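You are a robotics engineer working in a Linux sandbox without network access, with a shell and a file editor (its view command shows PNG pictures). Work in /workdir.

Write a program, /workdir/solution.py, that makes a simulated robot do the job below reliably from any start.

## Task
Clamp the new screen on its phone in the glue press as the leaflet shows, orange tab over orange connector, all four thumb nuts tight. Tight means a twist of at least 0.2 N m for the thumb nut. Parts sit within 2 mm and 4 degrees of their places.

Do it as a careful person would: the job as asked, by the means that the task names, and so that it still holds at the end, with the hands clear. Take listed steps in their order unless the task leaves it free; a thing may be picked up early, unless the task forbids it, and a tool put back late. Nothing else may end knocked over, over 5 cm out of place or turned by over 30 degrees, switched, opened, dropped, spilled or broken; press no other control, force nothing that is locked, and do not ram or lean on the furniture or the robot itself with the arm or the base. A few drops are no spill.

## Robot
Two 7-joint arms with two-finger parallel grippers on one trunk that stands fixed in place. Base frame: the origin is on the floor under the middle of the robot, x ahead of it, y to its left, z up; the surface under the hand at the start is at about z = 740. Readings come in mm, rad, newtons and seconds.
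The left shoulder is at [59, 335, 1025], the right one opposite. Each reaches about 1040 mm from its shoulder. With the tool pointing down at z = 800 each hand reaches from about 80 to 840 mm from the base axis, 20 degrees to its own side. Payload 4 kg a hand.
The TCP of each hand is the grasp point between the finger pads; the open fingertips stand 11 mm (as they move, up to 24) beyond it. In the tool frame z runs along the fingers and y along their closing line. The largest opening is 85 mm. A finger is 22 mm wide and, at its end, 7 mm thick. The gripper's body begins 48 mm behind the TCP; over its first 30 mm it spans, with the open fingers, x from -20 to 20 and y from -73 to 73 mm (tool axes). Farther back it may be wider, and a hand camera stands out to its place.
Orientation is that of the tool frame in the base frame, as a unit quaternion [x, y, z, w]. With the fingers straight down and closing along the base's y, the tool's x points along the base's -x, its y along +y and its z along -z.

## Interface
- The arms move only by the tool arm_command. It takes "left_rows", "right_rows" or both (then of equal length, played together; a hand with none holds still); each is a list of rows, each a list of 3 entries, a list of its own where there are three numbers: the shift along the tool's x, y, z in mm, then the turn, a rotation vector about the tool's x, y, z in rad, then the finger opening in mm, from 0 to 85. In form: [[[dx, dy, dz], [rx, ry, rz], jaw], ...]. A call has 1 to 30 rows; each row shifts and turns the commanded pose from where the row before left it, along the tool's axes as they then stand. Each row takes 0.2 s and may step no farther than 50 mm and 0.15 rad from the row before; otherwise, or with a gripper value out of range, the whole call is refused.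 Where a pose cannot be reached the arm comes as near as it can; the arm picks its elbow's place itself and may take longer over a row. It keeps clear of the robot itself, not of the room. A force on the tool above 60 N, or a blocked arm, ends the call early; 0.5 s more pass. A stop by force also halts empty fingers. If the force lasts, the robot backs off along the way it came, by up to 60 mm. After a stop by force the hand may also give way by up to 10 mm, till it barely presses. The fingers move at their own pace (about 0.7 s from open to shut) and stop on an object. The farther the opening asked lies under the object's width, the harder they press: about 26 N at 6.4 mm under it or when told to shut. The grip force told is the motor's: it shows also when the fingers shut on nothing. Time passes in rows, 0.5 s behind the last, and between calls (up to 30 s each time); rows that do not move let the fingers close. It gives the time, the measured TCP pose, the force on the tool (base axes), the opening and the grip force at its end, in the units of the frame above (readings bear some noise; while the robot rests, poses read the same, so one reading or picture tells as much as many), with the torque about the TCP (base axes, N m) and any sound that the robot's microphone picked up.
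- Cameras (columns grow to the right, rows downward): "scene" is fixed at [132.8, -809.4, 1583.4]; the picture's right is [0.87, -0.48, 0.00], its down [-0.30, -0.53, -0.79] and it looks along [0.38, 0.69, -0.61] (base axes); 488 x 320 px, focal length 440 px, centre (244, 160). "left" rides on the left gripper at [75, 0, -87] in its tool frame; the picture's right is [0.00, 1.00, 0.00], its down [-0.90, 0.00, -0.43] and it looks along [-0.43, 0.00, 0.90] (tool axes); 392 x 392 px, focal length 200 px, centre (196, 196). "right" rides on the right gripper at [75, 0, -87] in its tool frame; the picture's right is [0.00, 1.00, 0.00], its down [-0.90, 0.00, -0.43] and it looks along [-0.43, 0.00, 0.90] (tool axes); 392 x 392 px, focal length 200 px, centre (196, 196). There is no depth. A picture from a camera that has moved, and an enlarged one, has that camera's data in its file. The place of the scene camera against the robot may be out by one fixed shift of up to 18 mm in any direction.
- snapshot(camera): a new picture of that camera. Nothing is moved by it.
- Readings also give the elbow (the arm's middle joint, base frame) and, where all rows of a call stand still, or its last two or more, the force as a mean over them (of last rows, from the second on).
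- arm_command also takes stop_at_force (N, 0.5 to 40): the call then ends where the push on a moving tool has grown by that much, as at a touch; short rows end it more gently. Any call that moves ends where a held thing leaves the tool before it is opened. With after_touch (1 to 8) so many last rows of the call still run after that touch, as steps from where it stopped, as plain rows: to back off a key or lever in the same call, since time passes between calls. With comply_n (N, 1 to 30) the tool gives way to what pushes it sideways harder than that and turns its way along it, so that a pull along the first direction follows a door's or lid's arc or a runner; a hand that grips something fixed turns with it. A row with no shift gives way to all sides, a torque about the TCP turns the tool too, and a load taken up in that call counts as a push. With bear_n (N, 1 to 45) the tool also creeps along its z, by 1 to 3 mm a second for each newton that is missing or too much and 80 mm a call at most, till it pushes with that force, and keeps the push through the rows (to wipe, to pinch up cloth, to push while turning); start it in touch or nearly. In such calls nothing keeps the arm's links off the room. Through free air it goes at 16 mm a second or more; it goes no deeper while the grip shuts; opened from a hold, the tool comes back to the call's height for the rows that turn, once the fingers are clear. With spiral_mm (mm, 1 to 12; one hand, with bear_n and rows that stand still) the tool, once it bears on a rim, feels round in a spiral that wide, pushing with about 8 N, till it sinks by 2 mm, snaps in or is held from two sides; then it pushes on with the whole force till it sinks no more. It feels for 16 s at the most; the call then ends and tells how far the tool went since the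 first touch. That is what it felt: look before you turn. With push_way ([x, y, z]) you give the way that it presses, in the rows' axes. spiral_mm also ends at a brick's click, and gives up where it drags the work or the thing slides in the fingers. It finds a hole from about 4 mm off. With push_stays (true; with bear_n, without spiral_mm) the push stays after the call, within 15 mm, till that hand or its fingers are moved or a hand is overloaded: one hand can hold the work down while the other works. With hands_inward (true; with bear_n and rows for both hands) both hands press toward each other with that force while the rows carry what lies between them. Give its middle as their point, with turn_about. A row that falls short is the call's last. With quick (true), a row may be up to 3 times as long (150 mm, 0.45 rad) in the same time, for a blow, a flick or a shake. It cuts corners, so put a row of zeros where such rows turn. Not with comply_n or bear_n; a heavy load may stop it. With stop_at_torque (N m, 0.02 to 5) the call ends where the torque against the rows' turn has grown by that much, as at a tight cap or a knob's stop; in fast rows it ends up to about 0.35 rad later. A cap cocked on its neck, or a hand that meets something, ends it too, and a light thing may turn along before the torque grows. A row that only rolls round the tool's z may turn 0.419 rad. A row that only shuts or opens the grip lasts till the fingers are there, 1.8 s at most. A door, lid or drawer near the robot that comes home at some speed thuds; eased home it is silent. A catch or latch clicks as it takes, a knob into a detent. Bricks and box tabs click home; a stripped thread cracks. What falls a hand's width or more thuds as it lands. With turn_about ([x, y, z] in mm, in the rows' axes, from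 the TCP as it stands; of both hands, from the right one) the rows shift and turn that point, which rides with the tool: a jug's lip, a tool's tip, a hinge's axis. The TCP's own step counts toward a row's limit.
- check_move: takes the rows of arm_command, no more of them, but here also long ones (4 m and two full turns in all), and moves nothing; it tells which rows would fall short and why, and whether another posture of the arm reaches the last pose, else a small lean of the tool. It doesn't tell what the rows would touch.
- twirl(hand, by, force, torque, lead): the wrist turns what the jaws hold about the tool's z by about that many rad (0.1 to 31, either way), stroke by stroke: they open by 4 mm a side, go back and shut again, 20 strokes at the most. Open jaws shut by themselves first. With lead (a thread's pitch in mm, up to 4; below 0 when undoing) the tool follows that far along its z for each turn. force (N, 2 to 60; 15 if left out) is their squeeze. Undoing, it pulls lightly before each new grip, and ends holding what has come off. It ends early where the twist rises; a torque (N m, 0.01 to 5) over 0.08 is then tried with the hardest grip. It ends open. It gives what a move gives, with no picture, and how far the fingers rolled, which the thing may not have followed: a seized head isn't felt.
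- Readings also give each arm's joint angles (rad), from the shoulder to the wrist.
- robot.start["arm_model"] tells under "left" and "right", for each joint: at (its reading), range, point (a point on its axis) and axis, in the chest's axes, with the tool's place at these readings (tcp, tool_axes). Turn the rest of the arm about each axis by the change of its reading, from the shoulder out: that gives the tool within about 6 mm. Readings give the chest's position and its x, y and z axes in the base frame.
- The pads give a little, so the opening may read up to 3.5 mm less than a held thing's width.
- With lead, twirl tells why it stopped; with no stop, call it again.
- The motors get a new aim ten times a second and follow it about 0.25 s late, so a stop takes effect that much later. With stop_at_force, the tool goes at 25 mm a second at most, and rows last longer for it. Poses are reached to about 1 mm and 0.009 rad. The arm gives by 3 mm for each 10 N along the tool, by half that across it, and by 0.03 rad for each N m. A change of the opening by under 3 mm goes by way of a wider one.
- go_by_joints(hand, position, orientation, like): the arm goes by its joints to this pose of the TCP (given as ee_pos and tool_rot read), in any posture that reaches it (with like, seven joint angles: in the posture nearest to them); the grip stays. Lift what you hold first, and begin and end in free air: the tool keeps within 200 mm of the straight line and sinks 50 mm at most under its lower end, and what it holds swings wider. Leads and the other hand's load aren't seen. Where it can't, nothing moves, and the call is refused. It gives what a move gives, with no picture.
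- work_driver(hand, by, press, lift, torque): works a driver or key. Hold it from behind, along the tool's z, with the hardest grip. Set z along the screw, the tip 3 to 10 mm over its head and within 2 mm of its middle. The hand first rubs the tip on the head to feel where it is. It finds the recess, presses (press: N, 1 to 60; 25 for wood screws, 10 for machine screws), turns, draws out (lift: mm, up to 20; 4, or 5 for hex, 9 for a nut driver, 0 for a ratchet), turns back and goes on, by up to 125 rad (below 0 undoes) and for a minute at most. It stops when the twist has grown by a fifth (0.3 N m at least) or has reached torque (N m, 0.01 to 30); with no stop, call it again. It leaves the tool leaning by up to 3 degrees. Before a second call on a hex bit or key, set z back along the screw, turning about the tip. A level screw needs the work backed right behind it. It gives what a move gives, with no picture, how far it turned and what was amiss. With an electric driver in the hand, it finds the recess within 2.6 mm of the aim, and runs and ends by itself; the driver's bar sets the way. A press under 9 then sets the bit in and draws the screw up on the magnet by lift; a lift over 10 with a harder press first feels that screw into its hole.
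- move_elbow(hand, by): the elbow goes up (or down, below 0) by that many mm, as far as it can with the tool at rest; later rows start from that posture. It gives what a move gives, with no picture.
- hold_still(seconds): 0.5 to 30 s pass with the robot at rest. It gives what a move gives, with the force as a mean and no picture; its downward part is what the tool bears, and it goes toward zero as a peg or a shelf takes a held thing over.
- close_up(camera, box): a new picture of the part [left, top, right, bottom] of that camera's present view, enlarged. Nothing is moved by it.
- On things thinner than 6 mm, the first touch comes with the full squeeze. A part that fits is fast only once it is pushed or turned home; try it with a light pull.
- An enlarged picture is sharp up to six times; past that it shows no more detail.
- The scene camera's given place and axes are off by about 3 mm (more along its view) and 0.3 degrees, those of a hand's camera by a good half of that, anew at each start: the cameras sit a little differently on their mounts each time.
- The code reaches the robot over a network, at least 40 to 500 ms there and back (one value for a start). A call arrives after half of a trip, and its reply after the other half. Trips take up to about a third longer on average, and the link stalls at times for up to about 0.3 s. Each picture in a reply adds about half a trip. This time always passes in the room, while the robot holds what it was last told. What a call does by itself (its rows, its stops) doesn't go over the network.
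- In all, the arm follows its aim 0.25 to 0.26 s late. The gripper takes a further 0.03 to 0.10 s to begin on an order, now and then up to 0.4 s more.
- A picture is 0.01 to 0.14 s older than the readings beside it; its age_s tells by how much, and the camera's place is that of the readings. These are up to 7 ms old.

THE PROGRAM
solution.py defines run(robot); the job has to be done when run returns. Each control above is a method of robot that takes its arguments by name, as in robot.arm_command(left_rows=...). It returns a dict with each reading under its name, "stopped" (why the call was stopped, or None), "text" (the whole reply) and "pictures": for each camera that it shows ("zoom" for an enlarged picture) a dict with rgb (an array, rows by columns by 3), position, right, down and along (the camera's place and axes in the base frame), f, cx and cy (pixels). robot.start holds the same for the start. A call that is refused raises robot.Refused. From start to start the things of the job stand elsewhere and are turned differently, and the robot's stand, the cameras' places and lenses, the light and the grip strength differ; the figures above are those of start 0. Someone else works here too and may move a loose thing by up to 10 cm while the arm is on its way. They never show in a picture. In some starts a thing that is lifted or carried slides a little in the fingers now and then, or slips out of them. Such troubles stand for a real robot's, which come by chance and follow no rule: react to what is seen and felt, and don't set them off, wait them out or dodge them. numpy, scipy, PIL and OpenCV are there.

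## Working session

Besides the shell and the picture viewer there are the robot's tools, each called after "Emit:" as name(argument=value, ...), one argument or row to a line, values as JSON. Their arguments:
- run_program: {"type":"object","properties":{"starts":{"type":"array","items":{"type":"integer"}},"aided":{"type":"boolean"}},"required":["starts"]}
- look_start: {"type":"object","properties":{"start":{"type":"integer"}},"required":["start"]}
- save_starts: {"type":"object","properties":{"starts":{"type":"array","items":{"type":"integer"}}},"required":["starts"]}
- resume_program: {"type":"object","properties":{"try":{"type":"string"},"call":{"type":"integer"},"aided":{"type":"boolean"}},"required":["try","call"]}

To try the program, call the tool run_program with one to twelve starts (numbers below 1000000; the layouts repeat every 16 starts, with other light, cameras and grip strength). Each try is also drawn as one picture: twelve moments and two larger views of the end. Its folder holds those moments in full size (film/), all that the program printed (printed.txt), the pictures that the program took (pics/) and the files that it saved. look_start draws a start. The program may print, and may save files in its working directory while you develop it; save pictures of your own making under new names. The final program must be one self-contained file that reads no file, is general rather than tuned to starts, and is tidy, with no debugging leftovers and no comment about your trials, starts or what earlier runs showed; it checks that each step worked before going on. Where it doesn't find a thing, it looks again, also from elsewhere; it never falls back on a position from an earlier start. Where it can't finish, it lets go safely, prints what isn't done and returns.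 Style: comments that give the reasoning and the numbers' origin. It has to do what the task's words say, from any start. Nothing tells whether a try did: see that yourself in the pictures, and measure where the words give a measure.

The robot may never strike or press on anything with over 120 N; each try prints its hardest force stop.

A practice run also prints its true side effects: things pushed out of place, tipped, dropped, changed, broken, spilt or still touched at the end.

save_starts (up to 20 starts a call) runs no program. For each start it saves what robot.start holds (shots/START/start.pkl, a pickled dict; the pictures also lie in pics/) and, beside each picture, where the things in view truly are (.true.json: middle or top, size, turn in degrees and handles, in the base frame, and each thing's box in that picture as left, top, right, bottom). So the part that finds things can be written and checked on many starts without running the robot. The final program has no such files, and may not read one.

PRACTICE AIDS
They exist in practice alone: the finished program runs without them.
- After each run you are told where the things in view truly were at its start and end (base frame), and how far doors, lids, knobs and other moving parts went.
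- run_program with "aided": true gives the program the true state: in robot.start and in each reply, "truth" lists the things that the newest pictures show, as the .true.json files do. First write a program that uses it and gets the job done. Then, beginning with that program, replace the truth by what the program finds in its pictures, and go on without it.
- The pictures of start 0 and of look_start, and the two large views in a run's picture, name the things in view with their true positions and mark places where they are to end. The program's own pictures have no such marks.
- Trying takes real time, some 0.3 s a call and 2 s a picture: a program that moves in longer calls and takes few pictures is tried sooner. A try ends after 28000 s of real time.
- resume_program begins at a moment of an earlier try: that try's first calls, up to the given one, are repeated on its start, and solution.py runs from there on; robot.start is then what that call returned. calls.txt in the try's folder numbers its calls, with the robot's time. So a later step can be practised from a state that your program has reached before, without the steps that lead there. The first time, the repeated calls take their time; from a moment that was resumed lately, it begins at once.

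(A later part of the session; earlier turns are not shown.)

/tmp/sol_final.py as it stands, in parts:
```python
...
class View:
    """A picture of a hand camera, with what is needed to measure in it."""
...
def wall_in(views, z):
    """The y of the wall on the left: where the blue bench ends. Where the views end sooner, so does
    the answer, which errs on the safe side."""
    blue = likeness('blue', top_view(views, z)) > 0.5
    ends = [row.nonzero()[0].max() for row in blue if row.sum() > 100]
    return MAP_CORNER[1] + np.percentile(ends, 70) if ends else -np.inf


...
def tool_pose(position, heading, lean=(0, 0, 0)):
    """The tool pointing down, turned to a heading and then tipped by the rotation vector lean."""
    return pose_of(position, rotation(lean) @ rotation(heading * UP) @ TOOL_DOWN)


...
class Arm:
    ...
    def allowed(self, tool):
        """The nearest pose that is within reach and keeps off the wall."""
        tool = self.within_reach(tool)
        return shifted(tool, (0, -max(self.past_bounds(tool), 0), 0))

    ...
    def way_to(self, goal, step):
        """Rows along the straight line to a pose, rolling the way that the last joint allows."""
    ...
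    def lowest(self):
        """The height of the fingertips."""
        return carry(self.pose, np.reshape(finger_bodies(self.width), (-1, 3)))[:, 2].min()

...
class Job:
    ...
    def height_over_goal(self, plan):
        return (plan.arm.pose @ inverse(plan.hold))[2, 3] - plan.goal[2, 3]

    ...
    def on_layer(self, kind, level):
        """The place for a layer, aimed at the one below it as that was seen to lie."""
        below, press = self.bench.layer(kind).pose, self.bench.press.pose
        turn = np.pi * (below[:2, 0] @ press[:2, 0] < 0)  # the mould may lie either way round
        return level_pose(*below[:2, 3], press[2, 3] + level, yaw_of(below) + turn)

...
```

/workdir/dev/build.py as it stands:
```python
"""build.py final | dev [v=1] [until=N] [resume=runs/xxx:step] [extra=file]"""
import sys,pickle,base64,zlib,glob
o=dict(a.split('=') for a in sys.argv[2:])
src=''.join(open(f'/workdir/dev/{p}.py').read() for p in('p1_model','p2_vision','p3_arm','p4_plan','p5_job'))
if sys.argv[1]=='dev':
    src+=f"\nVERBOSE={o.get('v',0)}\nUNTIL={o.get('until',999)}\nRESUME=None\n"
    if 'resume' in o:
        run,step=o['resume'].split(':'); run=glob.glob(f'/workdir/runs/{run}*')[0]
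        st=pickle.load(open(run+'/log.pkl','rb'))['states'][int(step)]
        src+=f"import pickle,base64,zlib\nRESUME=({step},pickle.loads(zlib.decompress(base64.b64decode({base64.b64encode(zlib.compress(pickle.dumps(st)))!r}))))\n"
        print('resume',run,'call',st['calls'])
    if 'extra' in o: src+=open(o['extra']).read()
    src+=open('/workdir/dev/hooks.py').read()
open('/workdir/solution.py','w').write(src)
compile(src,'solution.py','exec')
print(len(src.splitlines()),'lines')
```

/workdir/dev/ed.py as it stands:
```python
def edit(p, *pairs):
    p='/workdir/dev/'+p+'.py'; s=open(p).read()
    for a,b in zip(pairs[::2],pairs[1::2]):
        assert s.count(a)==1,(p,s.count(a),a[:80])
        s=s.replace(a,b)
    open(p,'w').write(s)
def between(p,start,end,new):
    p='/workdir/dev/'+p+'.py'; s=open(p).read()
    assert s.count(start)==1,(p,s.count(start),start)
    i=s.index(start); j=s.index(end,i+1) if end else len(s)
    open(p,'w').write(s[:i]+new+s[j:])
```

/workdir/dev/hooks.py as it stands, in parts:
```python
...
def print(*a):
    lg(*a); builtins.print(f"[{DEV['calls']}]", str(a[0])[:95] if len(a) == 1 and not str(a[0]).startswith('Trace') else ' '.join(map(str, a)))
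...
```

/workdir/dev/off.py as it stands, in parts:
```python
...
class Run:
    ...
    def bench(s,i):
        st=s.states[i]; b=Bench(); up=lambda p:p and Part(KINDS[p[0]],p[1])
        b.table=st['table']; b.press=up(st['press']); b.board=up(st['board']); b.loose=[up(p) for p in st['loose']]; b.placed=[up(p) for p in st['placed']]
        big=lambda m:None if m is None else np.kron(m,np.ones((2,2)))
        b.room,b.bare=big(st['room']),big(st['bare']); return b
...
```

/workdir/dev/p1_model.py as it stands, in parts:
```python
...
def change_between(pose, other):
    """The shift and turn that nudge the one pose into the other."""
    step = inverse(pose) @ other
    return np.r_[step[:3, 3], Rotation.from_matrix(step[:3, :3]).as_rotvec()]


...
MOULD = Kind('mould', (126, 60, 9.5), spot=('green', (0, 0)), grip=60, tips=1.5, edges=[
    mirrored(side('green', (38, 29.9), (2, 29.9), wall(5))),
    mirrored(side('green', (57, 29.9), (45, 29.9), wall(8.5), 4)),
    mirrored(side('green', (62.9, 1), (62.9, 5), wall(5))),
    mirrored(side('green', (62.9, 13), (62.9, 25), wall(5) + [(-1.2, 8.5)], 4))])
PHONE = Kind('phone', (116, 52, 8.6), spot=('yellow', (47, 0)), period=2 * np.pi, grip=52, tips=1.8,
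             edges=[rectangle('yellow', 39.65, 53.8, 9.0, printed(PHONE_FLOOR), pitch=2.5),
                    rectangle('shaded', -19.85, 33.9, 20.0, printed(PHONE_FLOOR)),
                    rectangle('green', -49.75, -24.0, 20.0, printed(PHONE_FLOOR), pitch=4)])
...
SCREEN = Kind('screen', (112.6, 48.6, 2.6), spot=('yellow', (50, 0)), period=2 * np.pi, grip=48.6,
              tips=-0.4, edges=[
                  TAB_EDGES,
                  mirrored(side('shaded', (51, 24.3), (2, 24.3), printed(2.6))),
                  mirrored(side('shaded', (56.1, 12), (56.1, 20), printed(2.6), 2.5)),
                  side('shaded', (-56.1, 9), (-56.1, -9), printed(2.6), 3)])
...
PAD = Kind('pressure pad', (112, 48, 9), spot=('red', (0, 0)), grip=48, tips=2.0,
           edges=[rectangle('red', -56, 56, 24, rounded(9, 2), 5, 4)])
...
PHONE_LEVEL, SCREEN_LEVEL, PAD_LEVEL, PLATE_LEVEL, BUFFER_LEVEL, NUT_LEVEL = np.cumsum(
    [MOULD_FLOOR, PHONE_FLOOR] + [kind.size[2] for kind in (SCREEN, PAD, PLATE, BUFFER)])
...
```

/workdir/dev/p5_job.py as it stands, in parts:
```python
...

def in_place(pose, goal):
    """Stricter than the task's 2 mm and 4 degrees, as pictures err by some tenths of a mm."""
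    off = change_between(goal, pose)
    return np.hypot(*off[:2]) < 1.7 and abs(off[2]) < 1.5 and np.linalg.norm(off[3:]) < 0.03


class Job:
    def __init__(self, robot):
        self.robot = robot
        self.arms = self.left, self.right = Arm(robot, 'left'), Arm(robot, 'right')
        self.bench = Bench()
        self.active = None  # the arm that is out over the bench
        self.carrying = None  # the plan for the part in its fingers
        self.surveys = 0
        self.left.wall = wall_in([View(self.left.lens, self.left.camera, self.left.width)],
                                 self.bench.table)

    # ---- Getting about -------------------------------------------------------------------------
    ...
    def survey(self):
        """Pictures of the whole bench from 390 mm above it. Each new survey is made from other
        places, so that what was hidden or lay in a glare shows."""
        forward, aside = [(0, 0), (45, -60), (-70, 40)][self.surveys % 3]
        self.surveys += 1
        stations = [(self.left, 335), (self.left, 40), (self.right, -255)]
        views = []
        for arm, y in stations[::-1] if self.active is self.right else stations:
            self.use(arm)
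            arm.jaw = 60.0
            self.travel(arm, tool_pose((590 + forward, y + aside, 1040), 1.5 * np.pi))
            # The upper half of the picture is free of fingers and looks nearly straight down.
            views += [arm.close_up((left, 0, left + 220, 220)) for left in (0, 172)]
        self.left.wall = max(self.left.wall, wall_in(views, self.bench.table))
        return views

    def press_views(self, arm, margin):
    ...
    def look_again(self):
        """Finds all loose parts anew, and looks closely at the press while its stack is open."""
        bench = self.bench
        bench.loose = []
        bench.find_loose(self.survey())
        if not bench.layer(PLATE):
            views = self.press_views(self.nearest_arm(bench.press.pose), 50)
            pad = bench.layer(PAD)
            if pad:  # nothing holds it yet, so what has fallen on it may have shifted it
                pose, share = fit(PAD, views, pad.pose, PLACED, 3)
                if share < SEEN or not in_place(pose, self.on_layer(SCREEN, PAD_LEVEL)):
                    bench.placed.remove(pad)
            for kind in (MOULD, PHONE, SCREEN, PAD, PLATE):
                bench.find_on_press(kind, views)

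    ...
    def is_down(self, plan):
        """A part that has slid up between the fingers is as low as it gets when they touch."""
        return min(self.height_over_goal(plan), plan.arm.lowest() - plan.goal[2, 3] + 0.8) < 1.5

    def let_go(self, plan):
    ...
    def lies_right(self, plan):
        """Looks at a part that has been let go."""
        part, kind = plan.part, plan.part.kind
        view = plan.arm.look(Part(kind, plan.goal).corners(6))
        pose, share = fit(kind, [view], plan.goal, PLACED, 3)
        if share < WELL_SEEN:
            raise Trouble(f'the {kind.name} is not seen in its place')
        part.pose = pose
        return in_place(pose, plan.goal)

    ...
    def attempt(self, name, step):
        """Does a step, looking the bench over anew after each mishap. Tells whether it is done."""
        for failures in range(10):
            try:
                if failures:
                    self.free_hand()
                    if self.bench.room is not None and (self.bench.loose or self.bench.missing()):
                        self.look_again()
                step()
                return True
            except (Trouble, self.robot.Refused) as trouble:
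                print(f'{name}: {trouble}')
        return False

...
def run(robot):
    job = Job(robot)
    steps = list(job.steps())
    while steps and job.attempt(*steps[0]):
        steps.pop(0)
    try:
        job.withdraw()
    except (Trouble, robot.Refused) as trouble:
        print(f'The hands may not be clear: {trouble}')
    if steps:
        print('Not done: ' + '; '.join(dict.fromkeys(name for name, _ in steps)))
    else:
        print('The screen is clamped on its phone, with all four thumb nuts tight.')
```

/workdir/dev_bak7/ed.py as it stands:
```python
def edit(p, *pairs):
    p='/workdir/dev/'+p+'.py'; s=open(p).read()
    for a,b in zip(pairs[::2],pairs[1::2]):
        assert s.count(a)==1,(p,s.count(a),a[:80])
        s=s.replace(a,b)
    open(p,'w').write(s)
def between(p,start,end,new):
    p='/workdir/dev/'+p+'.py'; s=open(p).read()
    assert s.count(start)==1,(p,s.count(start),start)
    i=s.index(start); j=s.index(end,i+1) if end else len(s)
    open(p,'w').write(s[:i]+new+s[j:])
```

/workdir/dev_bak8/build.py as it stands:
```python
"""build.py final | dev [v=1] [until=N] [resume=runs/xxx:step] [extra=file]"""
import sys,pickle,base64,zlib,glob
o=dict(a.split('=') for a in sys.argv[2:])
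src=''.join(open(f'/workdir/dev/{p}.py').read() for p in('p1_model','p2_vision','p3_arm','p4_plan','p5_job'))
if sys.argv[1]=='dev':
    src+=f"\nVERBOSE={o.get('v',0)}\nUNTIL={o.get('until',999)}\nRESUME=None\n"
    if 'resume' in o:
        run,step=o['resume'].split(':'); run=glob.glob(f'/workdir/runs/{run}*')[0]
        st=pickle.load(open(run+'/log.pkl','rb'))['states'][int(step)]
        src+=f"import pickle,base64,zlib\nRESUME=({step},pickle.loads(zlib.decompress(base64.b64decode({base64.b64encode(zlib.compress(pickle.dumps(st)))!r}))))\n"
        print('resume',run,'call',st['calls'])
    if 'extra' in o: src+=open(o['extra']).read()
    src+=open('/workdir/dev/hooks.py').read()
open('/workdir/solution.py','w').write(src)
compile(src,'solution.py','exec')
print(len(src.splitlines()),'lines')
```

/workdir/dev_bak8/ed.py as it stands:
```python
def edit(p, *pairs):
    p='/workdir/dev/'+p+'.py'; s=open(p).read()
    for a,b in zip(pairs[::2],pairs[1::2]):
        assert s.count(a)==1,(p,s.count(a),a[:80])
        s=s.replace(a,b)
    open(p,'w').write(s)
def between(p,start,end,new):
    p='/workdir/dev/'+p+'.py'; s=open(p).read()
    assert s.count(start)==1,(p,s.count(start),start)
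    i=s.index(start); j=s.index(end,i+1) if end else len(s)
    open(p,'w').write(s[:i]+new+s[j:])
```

```bash
cd /workdir; python3 - <<'E'
import sys; sys.path.insert(0,'/workdir/dev')
from ed import *
edit('p5_job',
'''def in_place(pose, goal):
    """Stricter than the task's 2 mm and 4 degrees, as pictures err by some tenths of a mm."""
    off = change_between(goal, pose)
    return np.hypot(*off[:2]) < 1.7 and abs(off[2]) < 1.5 and np.linalg.norm(off[3:]) < 0.03
''',
'''def leeway(kind):
    """By how much a part that is down may seem too high; pictures misjudge a height by about 1 mm.
    With one end on its guides, the mould or the phone lies only 2 mm higher; the others far more."""
    return 1.5 if kind in (MOULD, PHONE) else 2.5


def in_place(kind, pose, goal):
    """Stricter than the task's 2 mm and 4 degrees, as pictures err by some tenths of a mm."""
    off = change_between(goal, pose)
    return (np.hypot(*off[:2]) < 1.7 and abs(off[2]) < leeway(kind)
            and np.linalg.norm(off[3:]) < 0.03)
''',
'''        self.left.wall = wall_in([View(self.left.lens, self.left.camera, self.left.width)],
                                 self.bench.table)
''',
'''        self.left.wall = self.left.shoulder[1] + 60  # it is at least beyond the shoulder's bulk
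        self.note_wall([View(self.left.lens, self.left.camera, self.left.width)])
''',
'''        self.left.wall = max(self.left.wall, wall_in(views, self.bench.table))
        return views
''',
'''        self.note_wall(views)
        return views

    def note_wall(self, views):
        self.left.wall = max(self.left.wall, wall_in(views, self.bench.table))
''',
'not in_place(pose, self.on_layer(SCREEN, PAD_LEVEL))','not in_place(PAD, pose, self.on_layer(SCREEN, PAD_LEVEL))',
'return in_place(pose, plan.goal)','return in_place(kind, pose, plan.goal)',
'''        return min(self.height_over_goal(plan), plan.arm.lowest() - plan.goal[2, 3] + 0.8) < 1.5
''',
'''        return (self.height_over_goal(plan) < leeway(plan.part.kind)
                or plan.arm.lowest() < plan.goal[2, 3] + 0.7)
''',
'''        """Does a step, looking the bench over anew after each mishap. Tells whether it is done."""
''',
'''        """Does a step, looking the bench over anew after each mishap. Tells whether it is done.
        A ValueError is such a mishap too: a fit or a plan has had nothing to go on."""
''',
'''            except (Trouble, self.robot.Refused) as trouble:
                print(f'{name}: {trouble}')''',
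'''            except (Trouble, ValueError, self.robot.Refused) as trouble:
                print(f'{name}: {trouble}')''',
'''    except (Trouble, robot.Refused) as trouble:''','''    except (Trouble, ValueError, robot.Refused) as trouble:''')
E
awk 'length>100{print FILENAME": "FNR}' dev/p*.py; sed -n 1,168p dev/p1_model.py; sed -n 240,346p dev/p1_model.py
```

```text
dev/p5_job.py: 15
"""Clamp a new screen on its phone in the glue press.

The leaflet's order is: mould, phone, screen, pressure pad, press plate, four rubber buffers,
four thumb nuts. The hand cameras first survey the bench and are calibrated on the press. Each
part is then looked at closely, gripped, measured in the fingers, lowered by feel and looked at
again in its place. Last, the nuts are tightened crosswise against the wrist's torque reading.

Lengths are in mm, angles in rad, forces in N. A pose is a 4 x 4 matrix in the base frame.
"""
from contextlib import suppress
from dataclasses import dataclass
from functools import lru_cache
from itertools import product

import cv2
import numpy as np
from scipy.ndimage import gaussian_filter1d, map_coordinates
from scipy.optimize import linprog
from scipy.spatial.transform import Rotation


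class Trouble(Exception):
    """A step has gone wrong; the bench has to be looked over before it is tried again."""


# ------------------------------------------------------------------------------------------------
# Poses
# ------------------------------------------------------------------------------------------------

UP = np.array([0.0, 0.0, 1.0])


def rotation(vector):
    return cv2.Rodrigues(np.array(vector, float))[0]


def pose_of(position=(0, 0, 0), axes=np.eye(3)):
    pose = np.eye(4)
    pose[:3, :3], pose[:3, 3] = axes, position
    return pose


def level_pose(x=0.0, y=0.0, z=0.0, yaw=0.0):
    return pose_of((x, y, z), rotation(yaw * UP))


def shifted(pose, shift):
    """The pose moved along the base axes."""
    return pose_of(pose[:3, 3] + shift, pose[:3, :3])


def nudged(pose, change):
    """The pose after a shift and a turn (six numbers) along its own axes."""
    return pose @ pose_of(change[:3], rotation(change[3:]))


def raised(pose, height):
    return shifted(pose, height * UP)


def change_between(pose, other):
    """The shift and turn that nudge the one pose into the other."""
    step = inverse(pose) @ other
    return np.r_[step[:3, 3], Rotation.from_matrix(step[:3, :3]).as_rotvec()]


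def inverse(pose):
    return np.linalg.inv(pose)


def carry(pose, points):
    """Points given in the pose's own frame, in the frame that the pose is given in."""
    return np.asarray(points, float) @ pose[:3, :3].T + pose[:3, 3]


def yaw_of(pose):
    return np.arctan2(pose[1, 0], pose[0, 0])


def tilt_of(pose):
    return np.arccos(np.clip(pose[2, 2], -1, 1))


def wrapped(angle, period=2 * np.pi):
    return (angle + period / 2) % period - period / 2


def apart(pose, other):
    """Distance as seen from above."""
    return np.linalg.norm(pose[:2, 3] - other[:2, 3])


def ramp(value, low, high):
    return np.clip((value - low) / (high - low), 0, 1)


# ------------------------------------------------------------------------------------------------
# The parts. Outlines were measured in calibrated close-ups, heights by touch. A part's frame has
# its origin in the middle of its underside, x along its length (towards the orange end) and z up.
# ------------------------------------------------------------------------------------------------

@dataclass
class Edges:
    """Points on edges that have one colour on their inner side."""
    colour: str
    points: np.ndarray   # x, y
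    normals: np.ndarray  # pointing outward
    section: list        # corners of the wall under these points: (mm outward, z)


def side(colour, start, end, section, pitch=5.0):
    """A straight edge; the inside lies to the left on the way from start to end."""
    start, end = np.array(start, float), np.array(end, float)
    length = np.linalg.norm(end - start)
    points = np.linspace(start, end, max(3, int(length / pitch) + 1))
    dx, dy = (end - start) / length
    return Edges(colour, points, np.tile([dy, -dx], (len(points), 1)), section)


def joined(pieces):
    return Edges(pieces[0].colour, np.vstack([p.points for p in pieces]),
                 np.vstack([p.normals for p in pieces]), pieces[0].section)


def rectangle(colour, x0, x1, y, section, corner=2.0, pitch=5.0):
    return joined([side(colour, (x0 + corner, -y), (x1 - corner, -y), section, pitch),
                   side(colour, (x1, corner - y), (x1, y - corner), section, pitch),
                   side(colour, (x1 - corner, y), (x0 + corner, y), section, pitch),
                   side(colour, (x0, y - corner), (x0, corner - y), section, pitch)])


def circle(colour, radius, section, count=48, middle=(0, 0)):
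    angles = np.arange(count) * 2 * np.pi / count
    normals = np.stack([np.cos(angles), np.sin(angles)], 1)
    return Edges(colour, np.add(middle, radius * normals), normals, section)


def mirrored(edges):
    """The edges and their mirror images in the other three quadrants."""
    return joined([Edges(edges.colour, edges.points * sign, edges.normals * sign, edges.section)
                   for sign in ((1, 1), (-1, 1), (1, -1), (-1, -1))])


def wall(height):
    return [(0, 0), (0, height)]


def rounded(height, radius, foot=0.0):
    """A wall whose upper edge is rounded."""
    arc = np.linspace(0, np.pi / 2, 5)
    return [(0, foot), *zip(radius * (np.cos(arc) - 1), height + radius * (np.sin(arc) - 1))]


def printed(z):
    return [(0, z)]


@dataclass(eq=False)
class Kind:
    """What is known beforehand about one sort of part."""
    name: str
    size: tuple            # length, width, height
    edges: list
    spot: tuple            # colour and x, y of a patch from which the search for it starts
    period: float = np.pi  # it is the same after this turn; 0 for a round part
    grip: float = 0.0      # width between the fingers
    tips: float = 0.0      # height of the fingertips over its underside when it is gripped
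    posts: tuple = ()      # x, y, radius and top of round things that stand on it
    pose: np.ndarray

    @property
    def true_kind(self):
        return BUFFER if self.kind is ON_ITS_SIDE else self.kind

    @property
    def top(self):
        posts = [self.pose[2, 3] + top for *_, top in self.kind.posts]
        return max([*self.corners()[:, 2], *posts])

    def corners(self, margin=0.0):
        """The corners of a box round the part."""
        length, width, height = self.kind.size
        return carry(self.pose, [(a * (length / 2 + margin), b * (width / 2 + margin), z)
                                 for a, b in QUADRANTS for z in (0, height)])

    def astray(self, pose):
        """How far, at most, a corner lies from where this pose has it, as seen from above."""
        offsets = self.corners() - Part(self.kind, pose).corners()
        return np.hypot(offsets[:, 0], offsets[:, 1]).max()

    def beside(self, points):
        """How far points lie outside the part's outline (below 0: inside), and how far over it."""
        local = carry(inverse(self.pose), points)
        length, width, height = self.kind.size
        if self.kind.round:
            return np.hypot(local[..., 0], local[..., 1]) - length / 2, local[..., 2] - height
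        out = abs(local[..., :2]) - (length / 2, width / 2)
        return (np.linalg.norm(np.maximum(out, 0), axis=-1) + np.minimum(out.max(-1), 0),
                local[..., 2] - height)

    def clearance(self, points):
        """How near the points come to the part, if within 8 mm. Heights count fourfold, being
        known that much better than places."""
        points = points[points[:, 2] < self.top + 2]
        if len(points) == 0:
            return 8.0
        aside, over = self.beside(points)
        gaps = [np.maximum(aside, 4 * over).min()]
        local = carry(inverse(self.pose), points)
        for x, y, radius, top in self.kind.posts:
            aside = np.hypot(local[:, 0] - x, local[:, 1] - y) - radius
            gaps.append(np.maximum(aside, 4 * (local[:, 2] - top)).min())
        return min(gaps)


# ------------------------------------------------------------------------------------------------
# The hand, in the tool's frame
# ------------------------------------------------------------------------------------------------

TOOL_DOWN = np.diag([-1.0, 1.0, -1.0])
CAMERA_PITCH = np.arctan2(0.43, 0.9028)
NOMINAL_MOUNT = pose_of((75, 0, -87.5), np.array([
    [0, 1, 0], [-np.cos(CAMERA_PITCH), 0, -np.sin(CAMERA_PITCH)],
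    [-np.sin(CAMERA_PITCH), 0, np.cos(CAMERA_PITCH)]]).T)
FINGER_HALF_WIDTH, FINGER_THICKNESS = 11.0, 7.3


def tip_reach(opening):
    """How far the fingertips stand beyond the TCP. They swing on a link 57.5 mm long, whose end
    stands 37 mm out when they are open: 10.8 mm then, 23.9 mm when they are shut."""
    return 10.8 + np.sqrt(57.5 ** 2 - (37 - (85 - opening) / 2) ** 2) - 44.0


def prism(x_range, outline):
    """The 2 x 2 x 2 corners of a body with a four-sided outline in y and z."""
    return np.array([[(x, y, z) for y, z in outline] for x in x_range], float).reshape(2, 2, 2, 3)


def block(x_range, y_range, z_range):
    return prism(x_range, list(product(y_range, z_range)))


def finger_bodies(opening):
    """The pad, its carrier and the links of both fingers."""
    tip, face = tip_reach(opening), opening / 2
    one = [block((-FINGER_HALF_WIDTH, FINGER_HALF_WIDTH), (face, face + FINGER_THICKNESS),
                 (tip - 38, tip)),
           prism((-13.5, 13.5), [(face + 3, tip - 48), (face + 6, tip - 19),
                                 (face + 28, tip - 48), (face + 12, tip - 19)]),
           prism((-20, 20), [(7, -78), (face + 2, tip - 39), (70, -78), (face + 31, tip - 46)])]
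    return one + [body * (1, -1, 1) for body in one]


PALM = block((-20, 20), (-45, 45), (-78, -48))
HOUSING = block((-40, 40), (-45, 45), (-140, -78))
CAMERA_BODY = block((50, 105), (-25, 25), (-118, -78))
HAND_CORNERS = np.reshape(finger_bodies(85) + [HOUSING, CAMERA_BODY], (-1, 3))


def filled(body, pitch):
    """Points all through a body, no farther apart than the pitch."""
    for axis in range(3):
        first, last = np.moveaxis(body, axis, 0)
        count = int(np.ceil(np.linalg.norm(last - first, axis=-1).max() / pitch)) + 1
        body = np.linspace(first, last, count, axis=axis)
    return body.reshape(-1, 3)


@lru_cache(maxsize=None)
def hand_points(opening, shut):
    """Points of the hand as it shuts from one opening to another."""
    fingers = [filled(body, 6) for width in (opening, shut) for body in finger_bodies(width)]
    return np.vstack(fingers + [filled(body, 20) for body in (PALM, HOUSING, CAMERA_BODY)])
```

```bash
cd /workdir; cat dev/p2_vision.py
```

```text
# ------------------------------------------------------------------------------------------------
# Pictures
# ------------------------------------------------------------------------------------------------

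def likeness(colour, rgb):
    """How much pixels look like a colour, about 0 to 1. The pixels are scaled so that the bench's
    blue channel is 1. Shares of the channel sum are used, as they hardly depend on the light:
    blue less red is about 0.33 on the bench and the press, 0.2 on the clear plate and 0 on grey."""
    red, green, blue = np.moveaxis(rgb / (rgb.sum(-1, keepdims=True) + 0.05), -1, 0)
    if colour == 'green':
        return ramp(green - np.maximum(red, blue), 0.04, 0.14)
    if colour == 'red':
        return ramp(red - np.maximum(green, blue), 0.18, 0.30)
    if colour == 'yellow':
        return ramp(np.minimum(red, green) - blue, 0.08, 0.20)
    if colour == 'pale':  # only the step from one side of an edge to the other has a meaning
        return (0.4 - (blue - red)) / 0.08
    if colour == 'shaded':  # likewise
        return -np.log(rgb.max(-1) + 0.02) / 0.3
    # A glossy black wall mirrors the bench, to about 0.25; shadows on the bench have over 0.4.
    bluish = ramp(blue - red, *((0.20, 0.38) if colour == 'glossy' else (0.10, 0.24)))
    if colour == 'blue':
        return bluish
    if colour == 'metal':
        return (1 - bluish) * ramp(rgb.min(-1), 0.15, 0.3)
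    grey = (1 - 0.9 * bluish) * ramp(np.ptp(rgb, axis=-1), 0.3, 0.15)
    return grey * ramp(rgb.max(-1), 0.7, 0.35)


def stated_tool(picture):
    """The tool's pose as a picture's data give it; its axes are finer than the readings'."""
    axes = np.stack([picture['right'], picture['down'], picture['along']], 1)
    stated = pose_of(picture['position'], Rotation.from_matrix(axes).as_matrix())
    return stated @ inverse(NOMINAL_MOUNT)


class Camera:
    """A hand camera's calibration."""

    def __init__(self, picture, tool):
        self.mount = NOMINAL_MOUNT
        self.shifts = []
        self.note(picture, tool)
        rgb = picture['rgb'].astype(float)
        bench = rgb[(rgb[..., 2] > 1.6 * rgb[..., 0]) & (rgb[..., 2] > 60)]
        self.level = np.median(bench[:, 2]) if len(bench) else 200.0

    def note(self, picture, tool):
        """The place that a picture states and the TCP's reading differ by a fixed shift of about
        1 mm. Its median over all pictures so far is taken as the bias."""
        self.shifts.append(stated_tool(picture)[:3, 3] - tool[:3, 3])
        self.bias = np.median(self.shifts, axis=0)


class View:
    """A picture of a hand camera, with what is needed to measure in it."""

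    def __init__(self, picture, camera, opening):
        self.camera, self.opening = camera, opening
        self.rgb = picture['rgb'].astype(np.float32) / np.float32(camera.level)
        self.focus = picture['f']
        self.centre = np.array([picture['cx'], picture['cy']]) - 0.5  # pixel middles are at +0.5
        self.stated_tool = stated_tool(picture)
        self.hidden = np.zeros(self.rgb.shape[:2], np.uint8)
        for body in finger_bodies(opening) + [PALM]:
            self.hide(carry(self.tool, body.reshape(-1, 3)))

    @property
    def tool(self):
        return shifted(self.stated_tool, -self.camera.bias)

    @property
    def pose(self):
        return self.tool @ self.camera.mount

    def project(self, points):
        local = carry(inverse(self.pose), points)
        return local[..., :2] / np.maximum(local[..., 2:], 1) * self.focus + self.centre

    def hide(self, points):
        """Leaves out what lies behind the convex body with these corners."""
        hull = cv2.convexHull(np.clip(self.project(points), -2e4, 2e4).round().astype(np.int32))
        cv2.fillConvexPoly(self.hidden, hull, 1)
        cv2.polylines(self.hidden, [hull], True, 1, 1 + int(self.focus / 150))

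    def shows(self, pixels):
        at = [pixels[..., 1], pixels[..., 0]]
        return map_coordinates(self.hidden, at, order=0, mode='constant', cval=1) == 0

    def colours(self, pixels):
        at = [pixels[..., 1], pixels[..., 0]]
        return np.stack([map_coordinates(self.rgb[..., c], at, order=1, mode='nearest')
                         for c in range(3)], -1)


# ------------------------------------------------------------------------------------------------
# Coarse search: the bench as seen from straight above
# ------------------------------------------------------------------------------------------------

MAP_CORNER = np.array([230.0, -480.0])  # with MAP_SIZE: all that the hands reach on the bench
MAP_SIZE = (760, 1120)                  # one cell a millimetre


def look_up(grid, points):
    """The values of a map at base-frame points."""
    rows = np.clip(points[..., 0] - MAP_CORNER[0] + 0.5, 0, MAP_SIZE[0] - 1).astype(np.int32)
    columns = np.clip(points[..., 1] - MAP_CORNER[1] + 0.5, 0, MAP_SIZE[1] - 1).astype(np.int32)
    return grid[rows, columns]


def map_points(z):
    """The base-frame point of each map cell, on the plane at height z."""
    return np.dstack([np.moveaxis(np.indices(MAP_SIZE), 0, -1) + MAP_CORNER, np.full(MAP_SIZE, z)])


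def top_view(views, z):
    """The views laid on the plane at height z; each cell comes from the view most straight over
    it. Cells that no view shows are black, like the floor."""
    rgb = np.zeros(MAP_SIZE + (3,), np.float32)
    best = np.full(MAP_SIZE, np.inf, np.float32)
    rows, columns = np.indices(MAP_SIZE, np.float32, sparse=True)
    on_plane = np.array([[0, 1, MAP_CORNER[0]], [1, 0, MAP_CORNER[1]], [0, 0, z], [0, 0, 1]])
    for view in views:
        lens = np.diag([view.focus, view.focus, 1.0])
        lens[:2, 2] = view.centre
        warp = (lens @ inverse(view.pose)[:3] @ on_plane, MAP_SIZE[::-1])
        hidden = cv2.warpPerspective(view.hidden, *warp, borderValue=1,
                                     flags=cv2.WARP_INVERSE_MAP | cv2.INTER_NEAREST)
        colours = cv2.warpPerspective(view.rgb, *warp, borderMode=cv2.BORDER_REPLICATE,
                                      flags=cv2.WARP_INVERSE_MAP | cv2.INTER_LINEAR)
        x, y = view.pose[:2, 3] - MAP_CORNER
        offset = np.hypot(rows - x, columns - y)
        better = (hidden == 0) & (offset < best)
        rgb[better], best[better] = colours[better], offset[better]
    return cv2.GaussianBlur(rgb, (0, 0), 0.8)


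def wall_in(views, z):
    """The y of the wall on the left: where the blue bench ends. Where the views end sooner, so does
    the answer, which errs on the safe side."""
    blue = likeness('blue', top_view(views, z)) > 0.5
    ends = [row.nonzero()[0].max() for row in blue if row.sum() > 100]
    return MAP_CORNER[1] + np.percentile(ends, 70) if ends else -np.inf


def small_patches(patches, largest):
    """Drops the patches of more than so many square millimetres."""
    _, labels, stats, _ = cv2.connectedComponentsWithStats((patches > 0.4).astype(np.uint8))
    return patches * (stats[labels, cv2.CC_STAT_AREA] < largest)


def search(kind, views, z):
    """Places where a part of this kind may lie on a surface at height z, as (score, pose), the
    best first. The score is the share of its edges that show the right change of colour."""
    rgb = top_view(views, z + kind.size[2] * 0.6)
    colour, spot = kind.spot
    maps = {c: likeness(c, rgb) for c in {colour} | {edges.colour for edges in kind.edges}}
    patches = maps[colour]
    if kind is PRESS:  # a rivet has 50 square mm; the board and the leaflet are grey too
        patches = small_patches(patches, 200)
    elif colour == 'dark':  # the screen has 5500; the floor is dark too
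        patches = small_patches(patches, 9000)
    if kind.round:  # a ring's middle is its hole
        patches = cv2.blur(patches, (11, 11))
    step = 2 if kind.round or kind is PRESS else 5 if kind is BOARD else 3
    starts = np.argwhere(patches[::step, ::step] > 0.4) * step + MAP_CORNER
    if len(starts) == 0:
        return []
    span = 3.0 if kind in (PRESS, PHONE, SCREEN) else 4.5  # from an edge to the pixels compared
    least = 0.45 if kind.round else 0.3  # a glare may wash out half of a large part's edges
    found = []
    for yaw in np.arange(0, kind.period or 1e-3, np.radians(2 if kind is PRESS else 3)):
        turn = rotation(yaw * UP)[:2, :2]
        middles = (starts - turn @ spot).astype(np.float32)
        steps = []
        for edges in kind.edges:
            thin = slice(None, None, 1 + len(edges.points) // 50)
            points, normals = edges.points[thin] @ turn.T, edges.normals[thin] @ turn.T
            inner, outer = [look_up(maps[edges.colour], middles[:, None] + (points + d * normals))
                            for d in (-span, span)]
            steps.append(np.clip(inner - outer, 0, 1))
        scores = np.hstack(steps).mean(1)
        found += [(scores[i], *middles[i], yaw) for i in np.flatnonzero(scores > least)]
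    found = np.array(sorted(found, reverse=True)).reshape(-1, 4)
    places = []
    while len(found) and len(places) < 16:
        score, x, y, yaw = found[0]
        near = np.linalg.norm(found[:, 1:3] - (x, y), axis=1) < 0.8 * kind.size[1]
        # The score has a flat top, so its middle is a better guess than its highest point.
        turns = wrapped(found[:, 3] - yaw, kind.period or 1)
        top = near & (found[:, 0] > score - 0.04) & (abs(turns) < 0.2)
        places.append((score, level_pose(*found[top, 1:3].mean(0), z, yaw + turns[top].mean())))
        found = found[~near]
    return places


def search_aslant(kind, views, guess):
    """The pose of a part that lies near the guess at any slant. Poses drawn at random are scored
    as in search, and then drawn anew round the best of them, ever more closely."""
    maps = [(view, edges, likeness(edges.colour, cv2.GaussianBlur(view.rgb, (0, 0), 2)))
            for view in views for edges in kind.edges]
    random = np.random.default_rng(0)
    middle, spread = np.zeros(6), np.array([12, 12, 15, 0.35, 0.35, 0.15])
    for _ in range(10):
        changes = random.normal(middle, spread, (500, 6))
        axes = guess[:3, :3] @ Rotation.from_rotvec(changes[:, 3:]).as_matrix()
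        scores = 0
        for view, edges, like in maps:
            sides = np.array([edges.points + d * edges.normals for d in (-3, 3)])[:, ::2]
            points = np.insert(sides, 2, np.mean(edges.section, 0)[1], -1)[:, None]
            pixels = view.project(points @ axes.swapaxes(1, 2) + carry(guess, changes[:, None, :3]))
            inner, outer = map_coordinates(like, [pixels[..., 1], pixels[..., 0]], order=0)
            scores += (np.clip(inner - outer, 0, 1) * view.shows(pixels).all(0)).sum(1)
        best = changes[np.argsort(scores)[-20:]]
        middle, spread = best.mean(0), (spread + 2 * best.std(0)) / 3
    return nudged(guess, middle)


# ------------------------------------------------------------------------------------------------
# Fine measurement: fitting a part's edges to close-ups
# ------------------------------------------------------------------------------------------------

@dataclass
class Sighting:
    """Edge points of a part and the pixels at which one view shows them."""
    view: View
    points: np.ndarray   # in the part's frame
    pixels: np.ndarray
    normals: np.ndarray  # across the edge, in the picture
    scale: np.ndarray    # mm a pixel
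    expected: int        # how many points ought to show

    def misses(self, pose):
        """How far, in mm, the edges of a part at this pose lie from those seen."""
        offsets = self.view.project(carry(pose, self.points)) - self.pixels
        return (offsets * self.normals).sum(1) * self.scale


def sight(edges, view, pose, reach):
    """Looks for the edges within reach (mm) of where a part at this pose would have them."""
    eye = carry(inverse(pose), view.pose[:3, 3])
    # Of a wall's corners, the one that the camera sees farthest out makes the outline.
    out, height = np.array(edges.section, float).T
    eye_out = ((eye[:2] - edges.points) * edges.normals).sum(1)
    corner = np.argmax((out - eye_out[:, None]) / (eye[2] - height), axis=1)
    points = np.c_[edges.points + out[corner, None] * edges.normals, height[corner]]
    outward = np.c_[edges.normals, np.zeros(len(points))]
    pixels = view.project(carry(pose, points))
    along = view.project(carry(pose, points + 0.1 * np.cross(UP, outward))) - pixels
    along /= np.linalg.norm(along, axis=1, keepdims=True) + 1e-9
    across = np.stack([along[:, 1], -along[:, 0]], 1)
    away = view.project(carry(pose, points + 0.1 * outward)) - pixels
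    across *= np.sign((away * across).sum(1))[:, None]
    scale = np.linalg.norm(points - eye, axis=1) / view.focus

    # Colour profiles across the edge in half pixels, each the mean of five lines.
    span = max(reach / np.median(scale), 2.0)
    steps = np.arange(-int(2 * span) - 6, int(2 * span) + 7) / 2
    lines = pixels[:, None] + steps[:, None] * across[:, None]
    profile = np.mean([view.colours(lines + d * along[:, None]) for d in (-2, -1, 0, 1, 2)], axis=0)
    clear = view.shows(lines)
    slope = np.linalg.norm(gaussian_filter1d(profile, 1.6, axis=1, order=1), axis=2)
    like = likeness(edges.colour, profile)
    drop = np.clip(np.roll(like, 5, 1) - np.roll(like, -5, 1), 0, 1)
    before, after = np.roll(slope, 1, 1), np.roll(slope, -1, 1)
    usable = ((slope >= before) & (slope > after) & (drop > 0.2) & (slope > 0.006)
              & (abs(steps) <= span) & np.roll(clear, 5, 1) & np.roll(clear, -5, 1))
    merit = usable * np.sqrt(slope) * drop * np.exp(-0.5 * (steps / span) ** 2)
    best = (np.arange(len(points)), merit.argmax(1))
    seen = merit[best] > 0
    bend = np.maximum(2 * slope[best] - before[best] - after[best], 1e-9)
    peak = steps[best[1]] + 0.25 * (after[best] - before[best]) / bend  # top of the parabola
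    due = clear[:, len(steps) // 2 - 5] & clear[:, len(steps) // 2 + 5]
    return Sighting(view, points[seen], (pixels + peak[:, None] * across)[seen], across[seen],
                    scale[seen], int((seen | due).sum()))


def robust_solve(misses, spread, tolerance, start):
    """The small changes that make misses(changes) least. spread is how large each is expected to
    be; misses well over the tolerance hardly count. Neighbouring edge points share their errors,
    so each counts as if it were good to twice the tolerance."""
    x, unit = start / spread, np.eye(len(spread))
    for widen in (4, 2, 1, 1, 1):  # Gauss-Newton steps, with ever less patience for outliers
        now = misses(x * spread)
        slopes = np.stack([(misses((x + 1e-3 * step) * spread) - now) / 1e-3 for step in unit])
        weighted = slopes / (1 + (now / (widen * tolerance)) ** 2) / (2 * tolerance) ** 2
        x = x - np.linalg.solve(weighted @ slopes.T + unit, weighted @ now + x)
    return x * spread


def fit(kind, views, guess, spread, reach=7.0):
    """Refines a part's pose; spread is the guess's doubt along and about the part's own axes.
    Returns the pose and the share of the visible edges that lie within 0.5 mm or a pixel of it."""
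    pose, share = guess, 0.0
    spread = np.array(spread, float)
    if kind.round:
        spread[5] = 1e-6
    for reach in (reach, 0.6 * reach, min(reach, 2.5), 1.2, 0.9):
        sightings = [sight(edges, view, pose, reach) for view in views for edges in kind.edges]
        if sum(len(s.points) for s in sightings) < 12:
            return guess, 0.0

        def misses(change):
            return np.concatenate([s.misses(nudged(guess, change)) for s in sightings])

        change = robust_solve(misses, spread, max(0.12, reach / 8), change_between(guess, pose))
        pose = nudged(guess, change)
        close = abs(misses(change)) < np.concatenate([np.maximum(s.scale, 0.5) for s in sightings])
        share = close.sum() / sum(s.expected for s in sightings)
    return pose, share


def best_of(fits):
    return max(fits, key=lambda result: result[1])
```

```bash
cd /workdir; python3 - <<'E'
import sys; sys.path.insert(0,'/workdir/dev')
from ed import *
edit('p5_job',
'''    With one end on its guides, the mould or the phone lies only 2 mm higher; the others far more."""''',
'''    With one end on its guides, the mould or the phone lies only 2 mm higher, so they get less."""''')
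E
awk 'length>100{print FILENAME": "FNR}' dev/p*.py; python3 dev/build.py final; python3 -m pyflakes solution.py 2>&1 | head; cp solution.py /tmp/sol_final.py; python3 - <<'E'
import sys,pickle,glob,numpy as np
sys.path.insert(0,'/tmp')
import sol_final as S
class R: pass
r=R(); r.start=pickle.load(open('/workdir/shots/1038/start.pkl','rb'))
print(S.Job(r).left.wall)
r.start['pictures']['left']['rgb']=r.start['pictures']['left']['rgb']*0
j=S.Job(r); print(j.left.wall, len(j.left.way_to(S.tool_pose((590,335,1040),1.5*np.pi),45)), j.left.allowed(S.tool_pose((590,335,1040),1.5*np.pi))[:3,3])
E
```

```text
2079 lines
python3.13: No module named pyflakes
489.0
390.0 33 [ 590.  273. 1040.]
```

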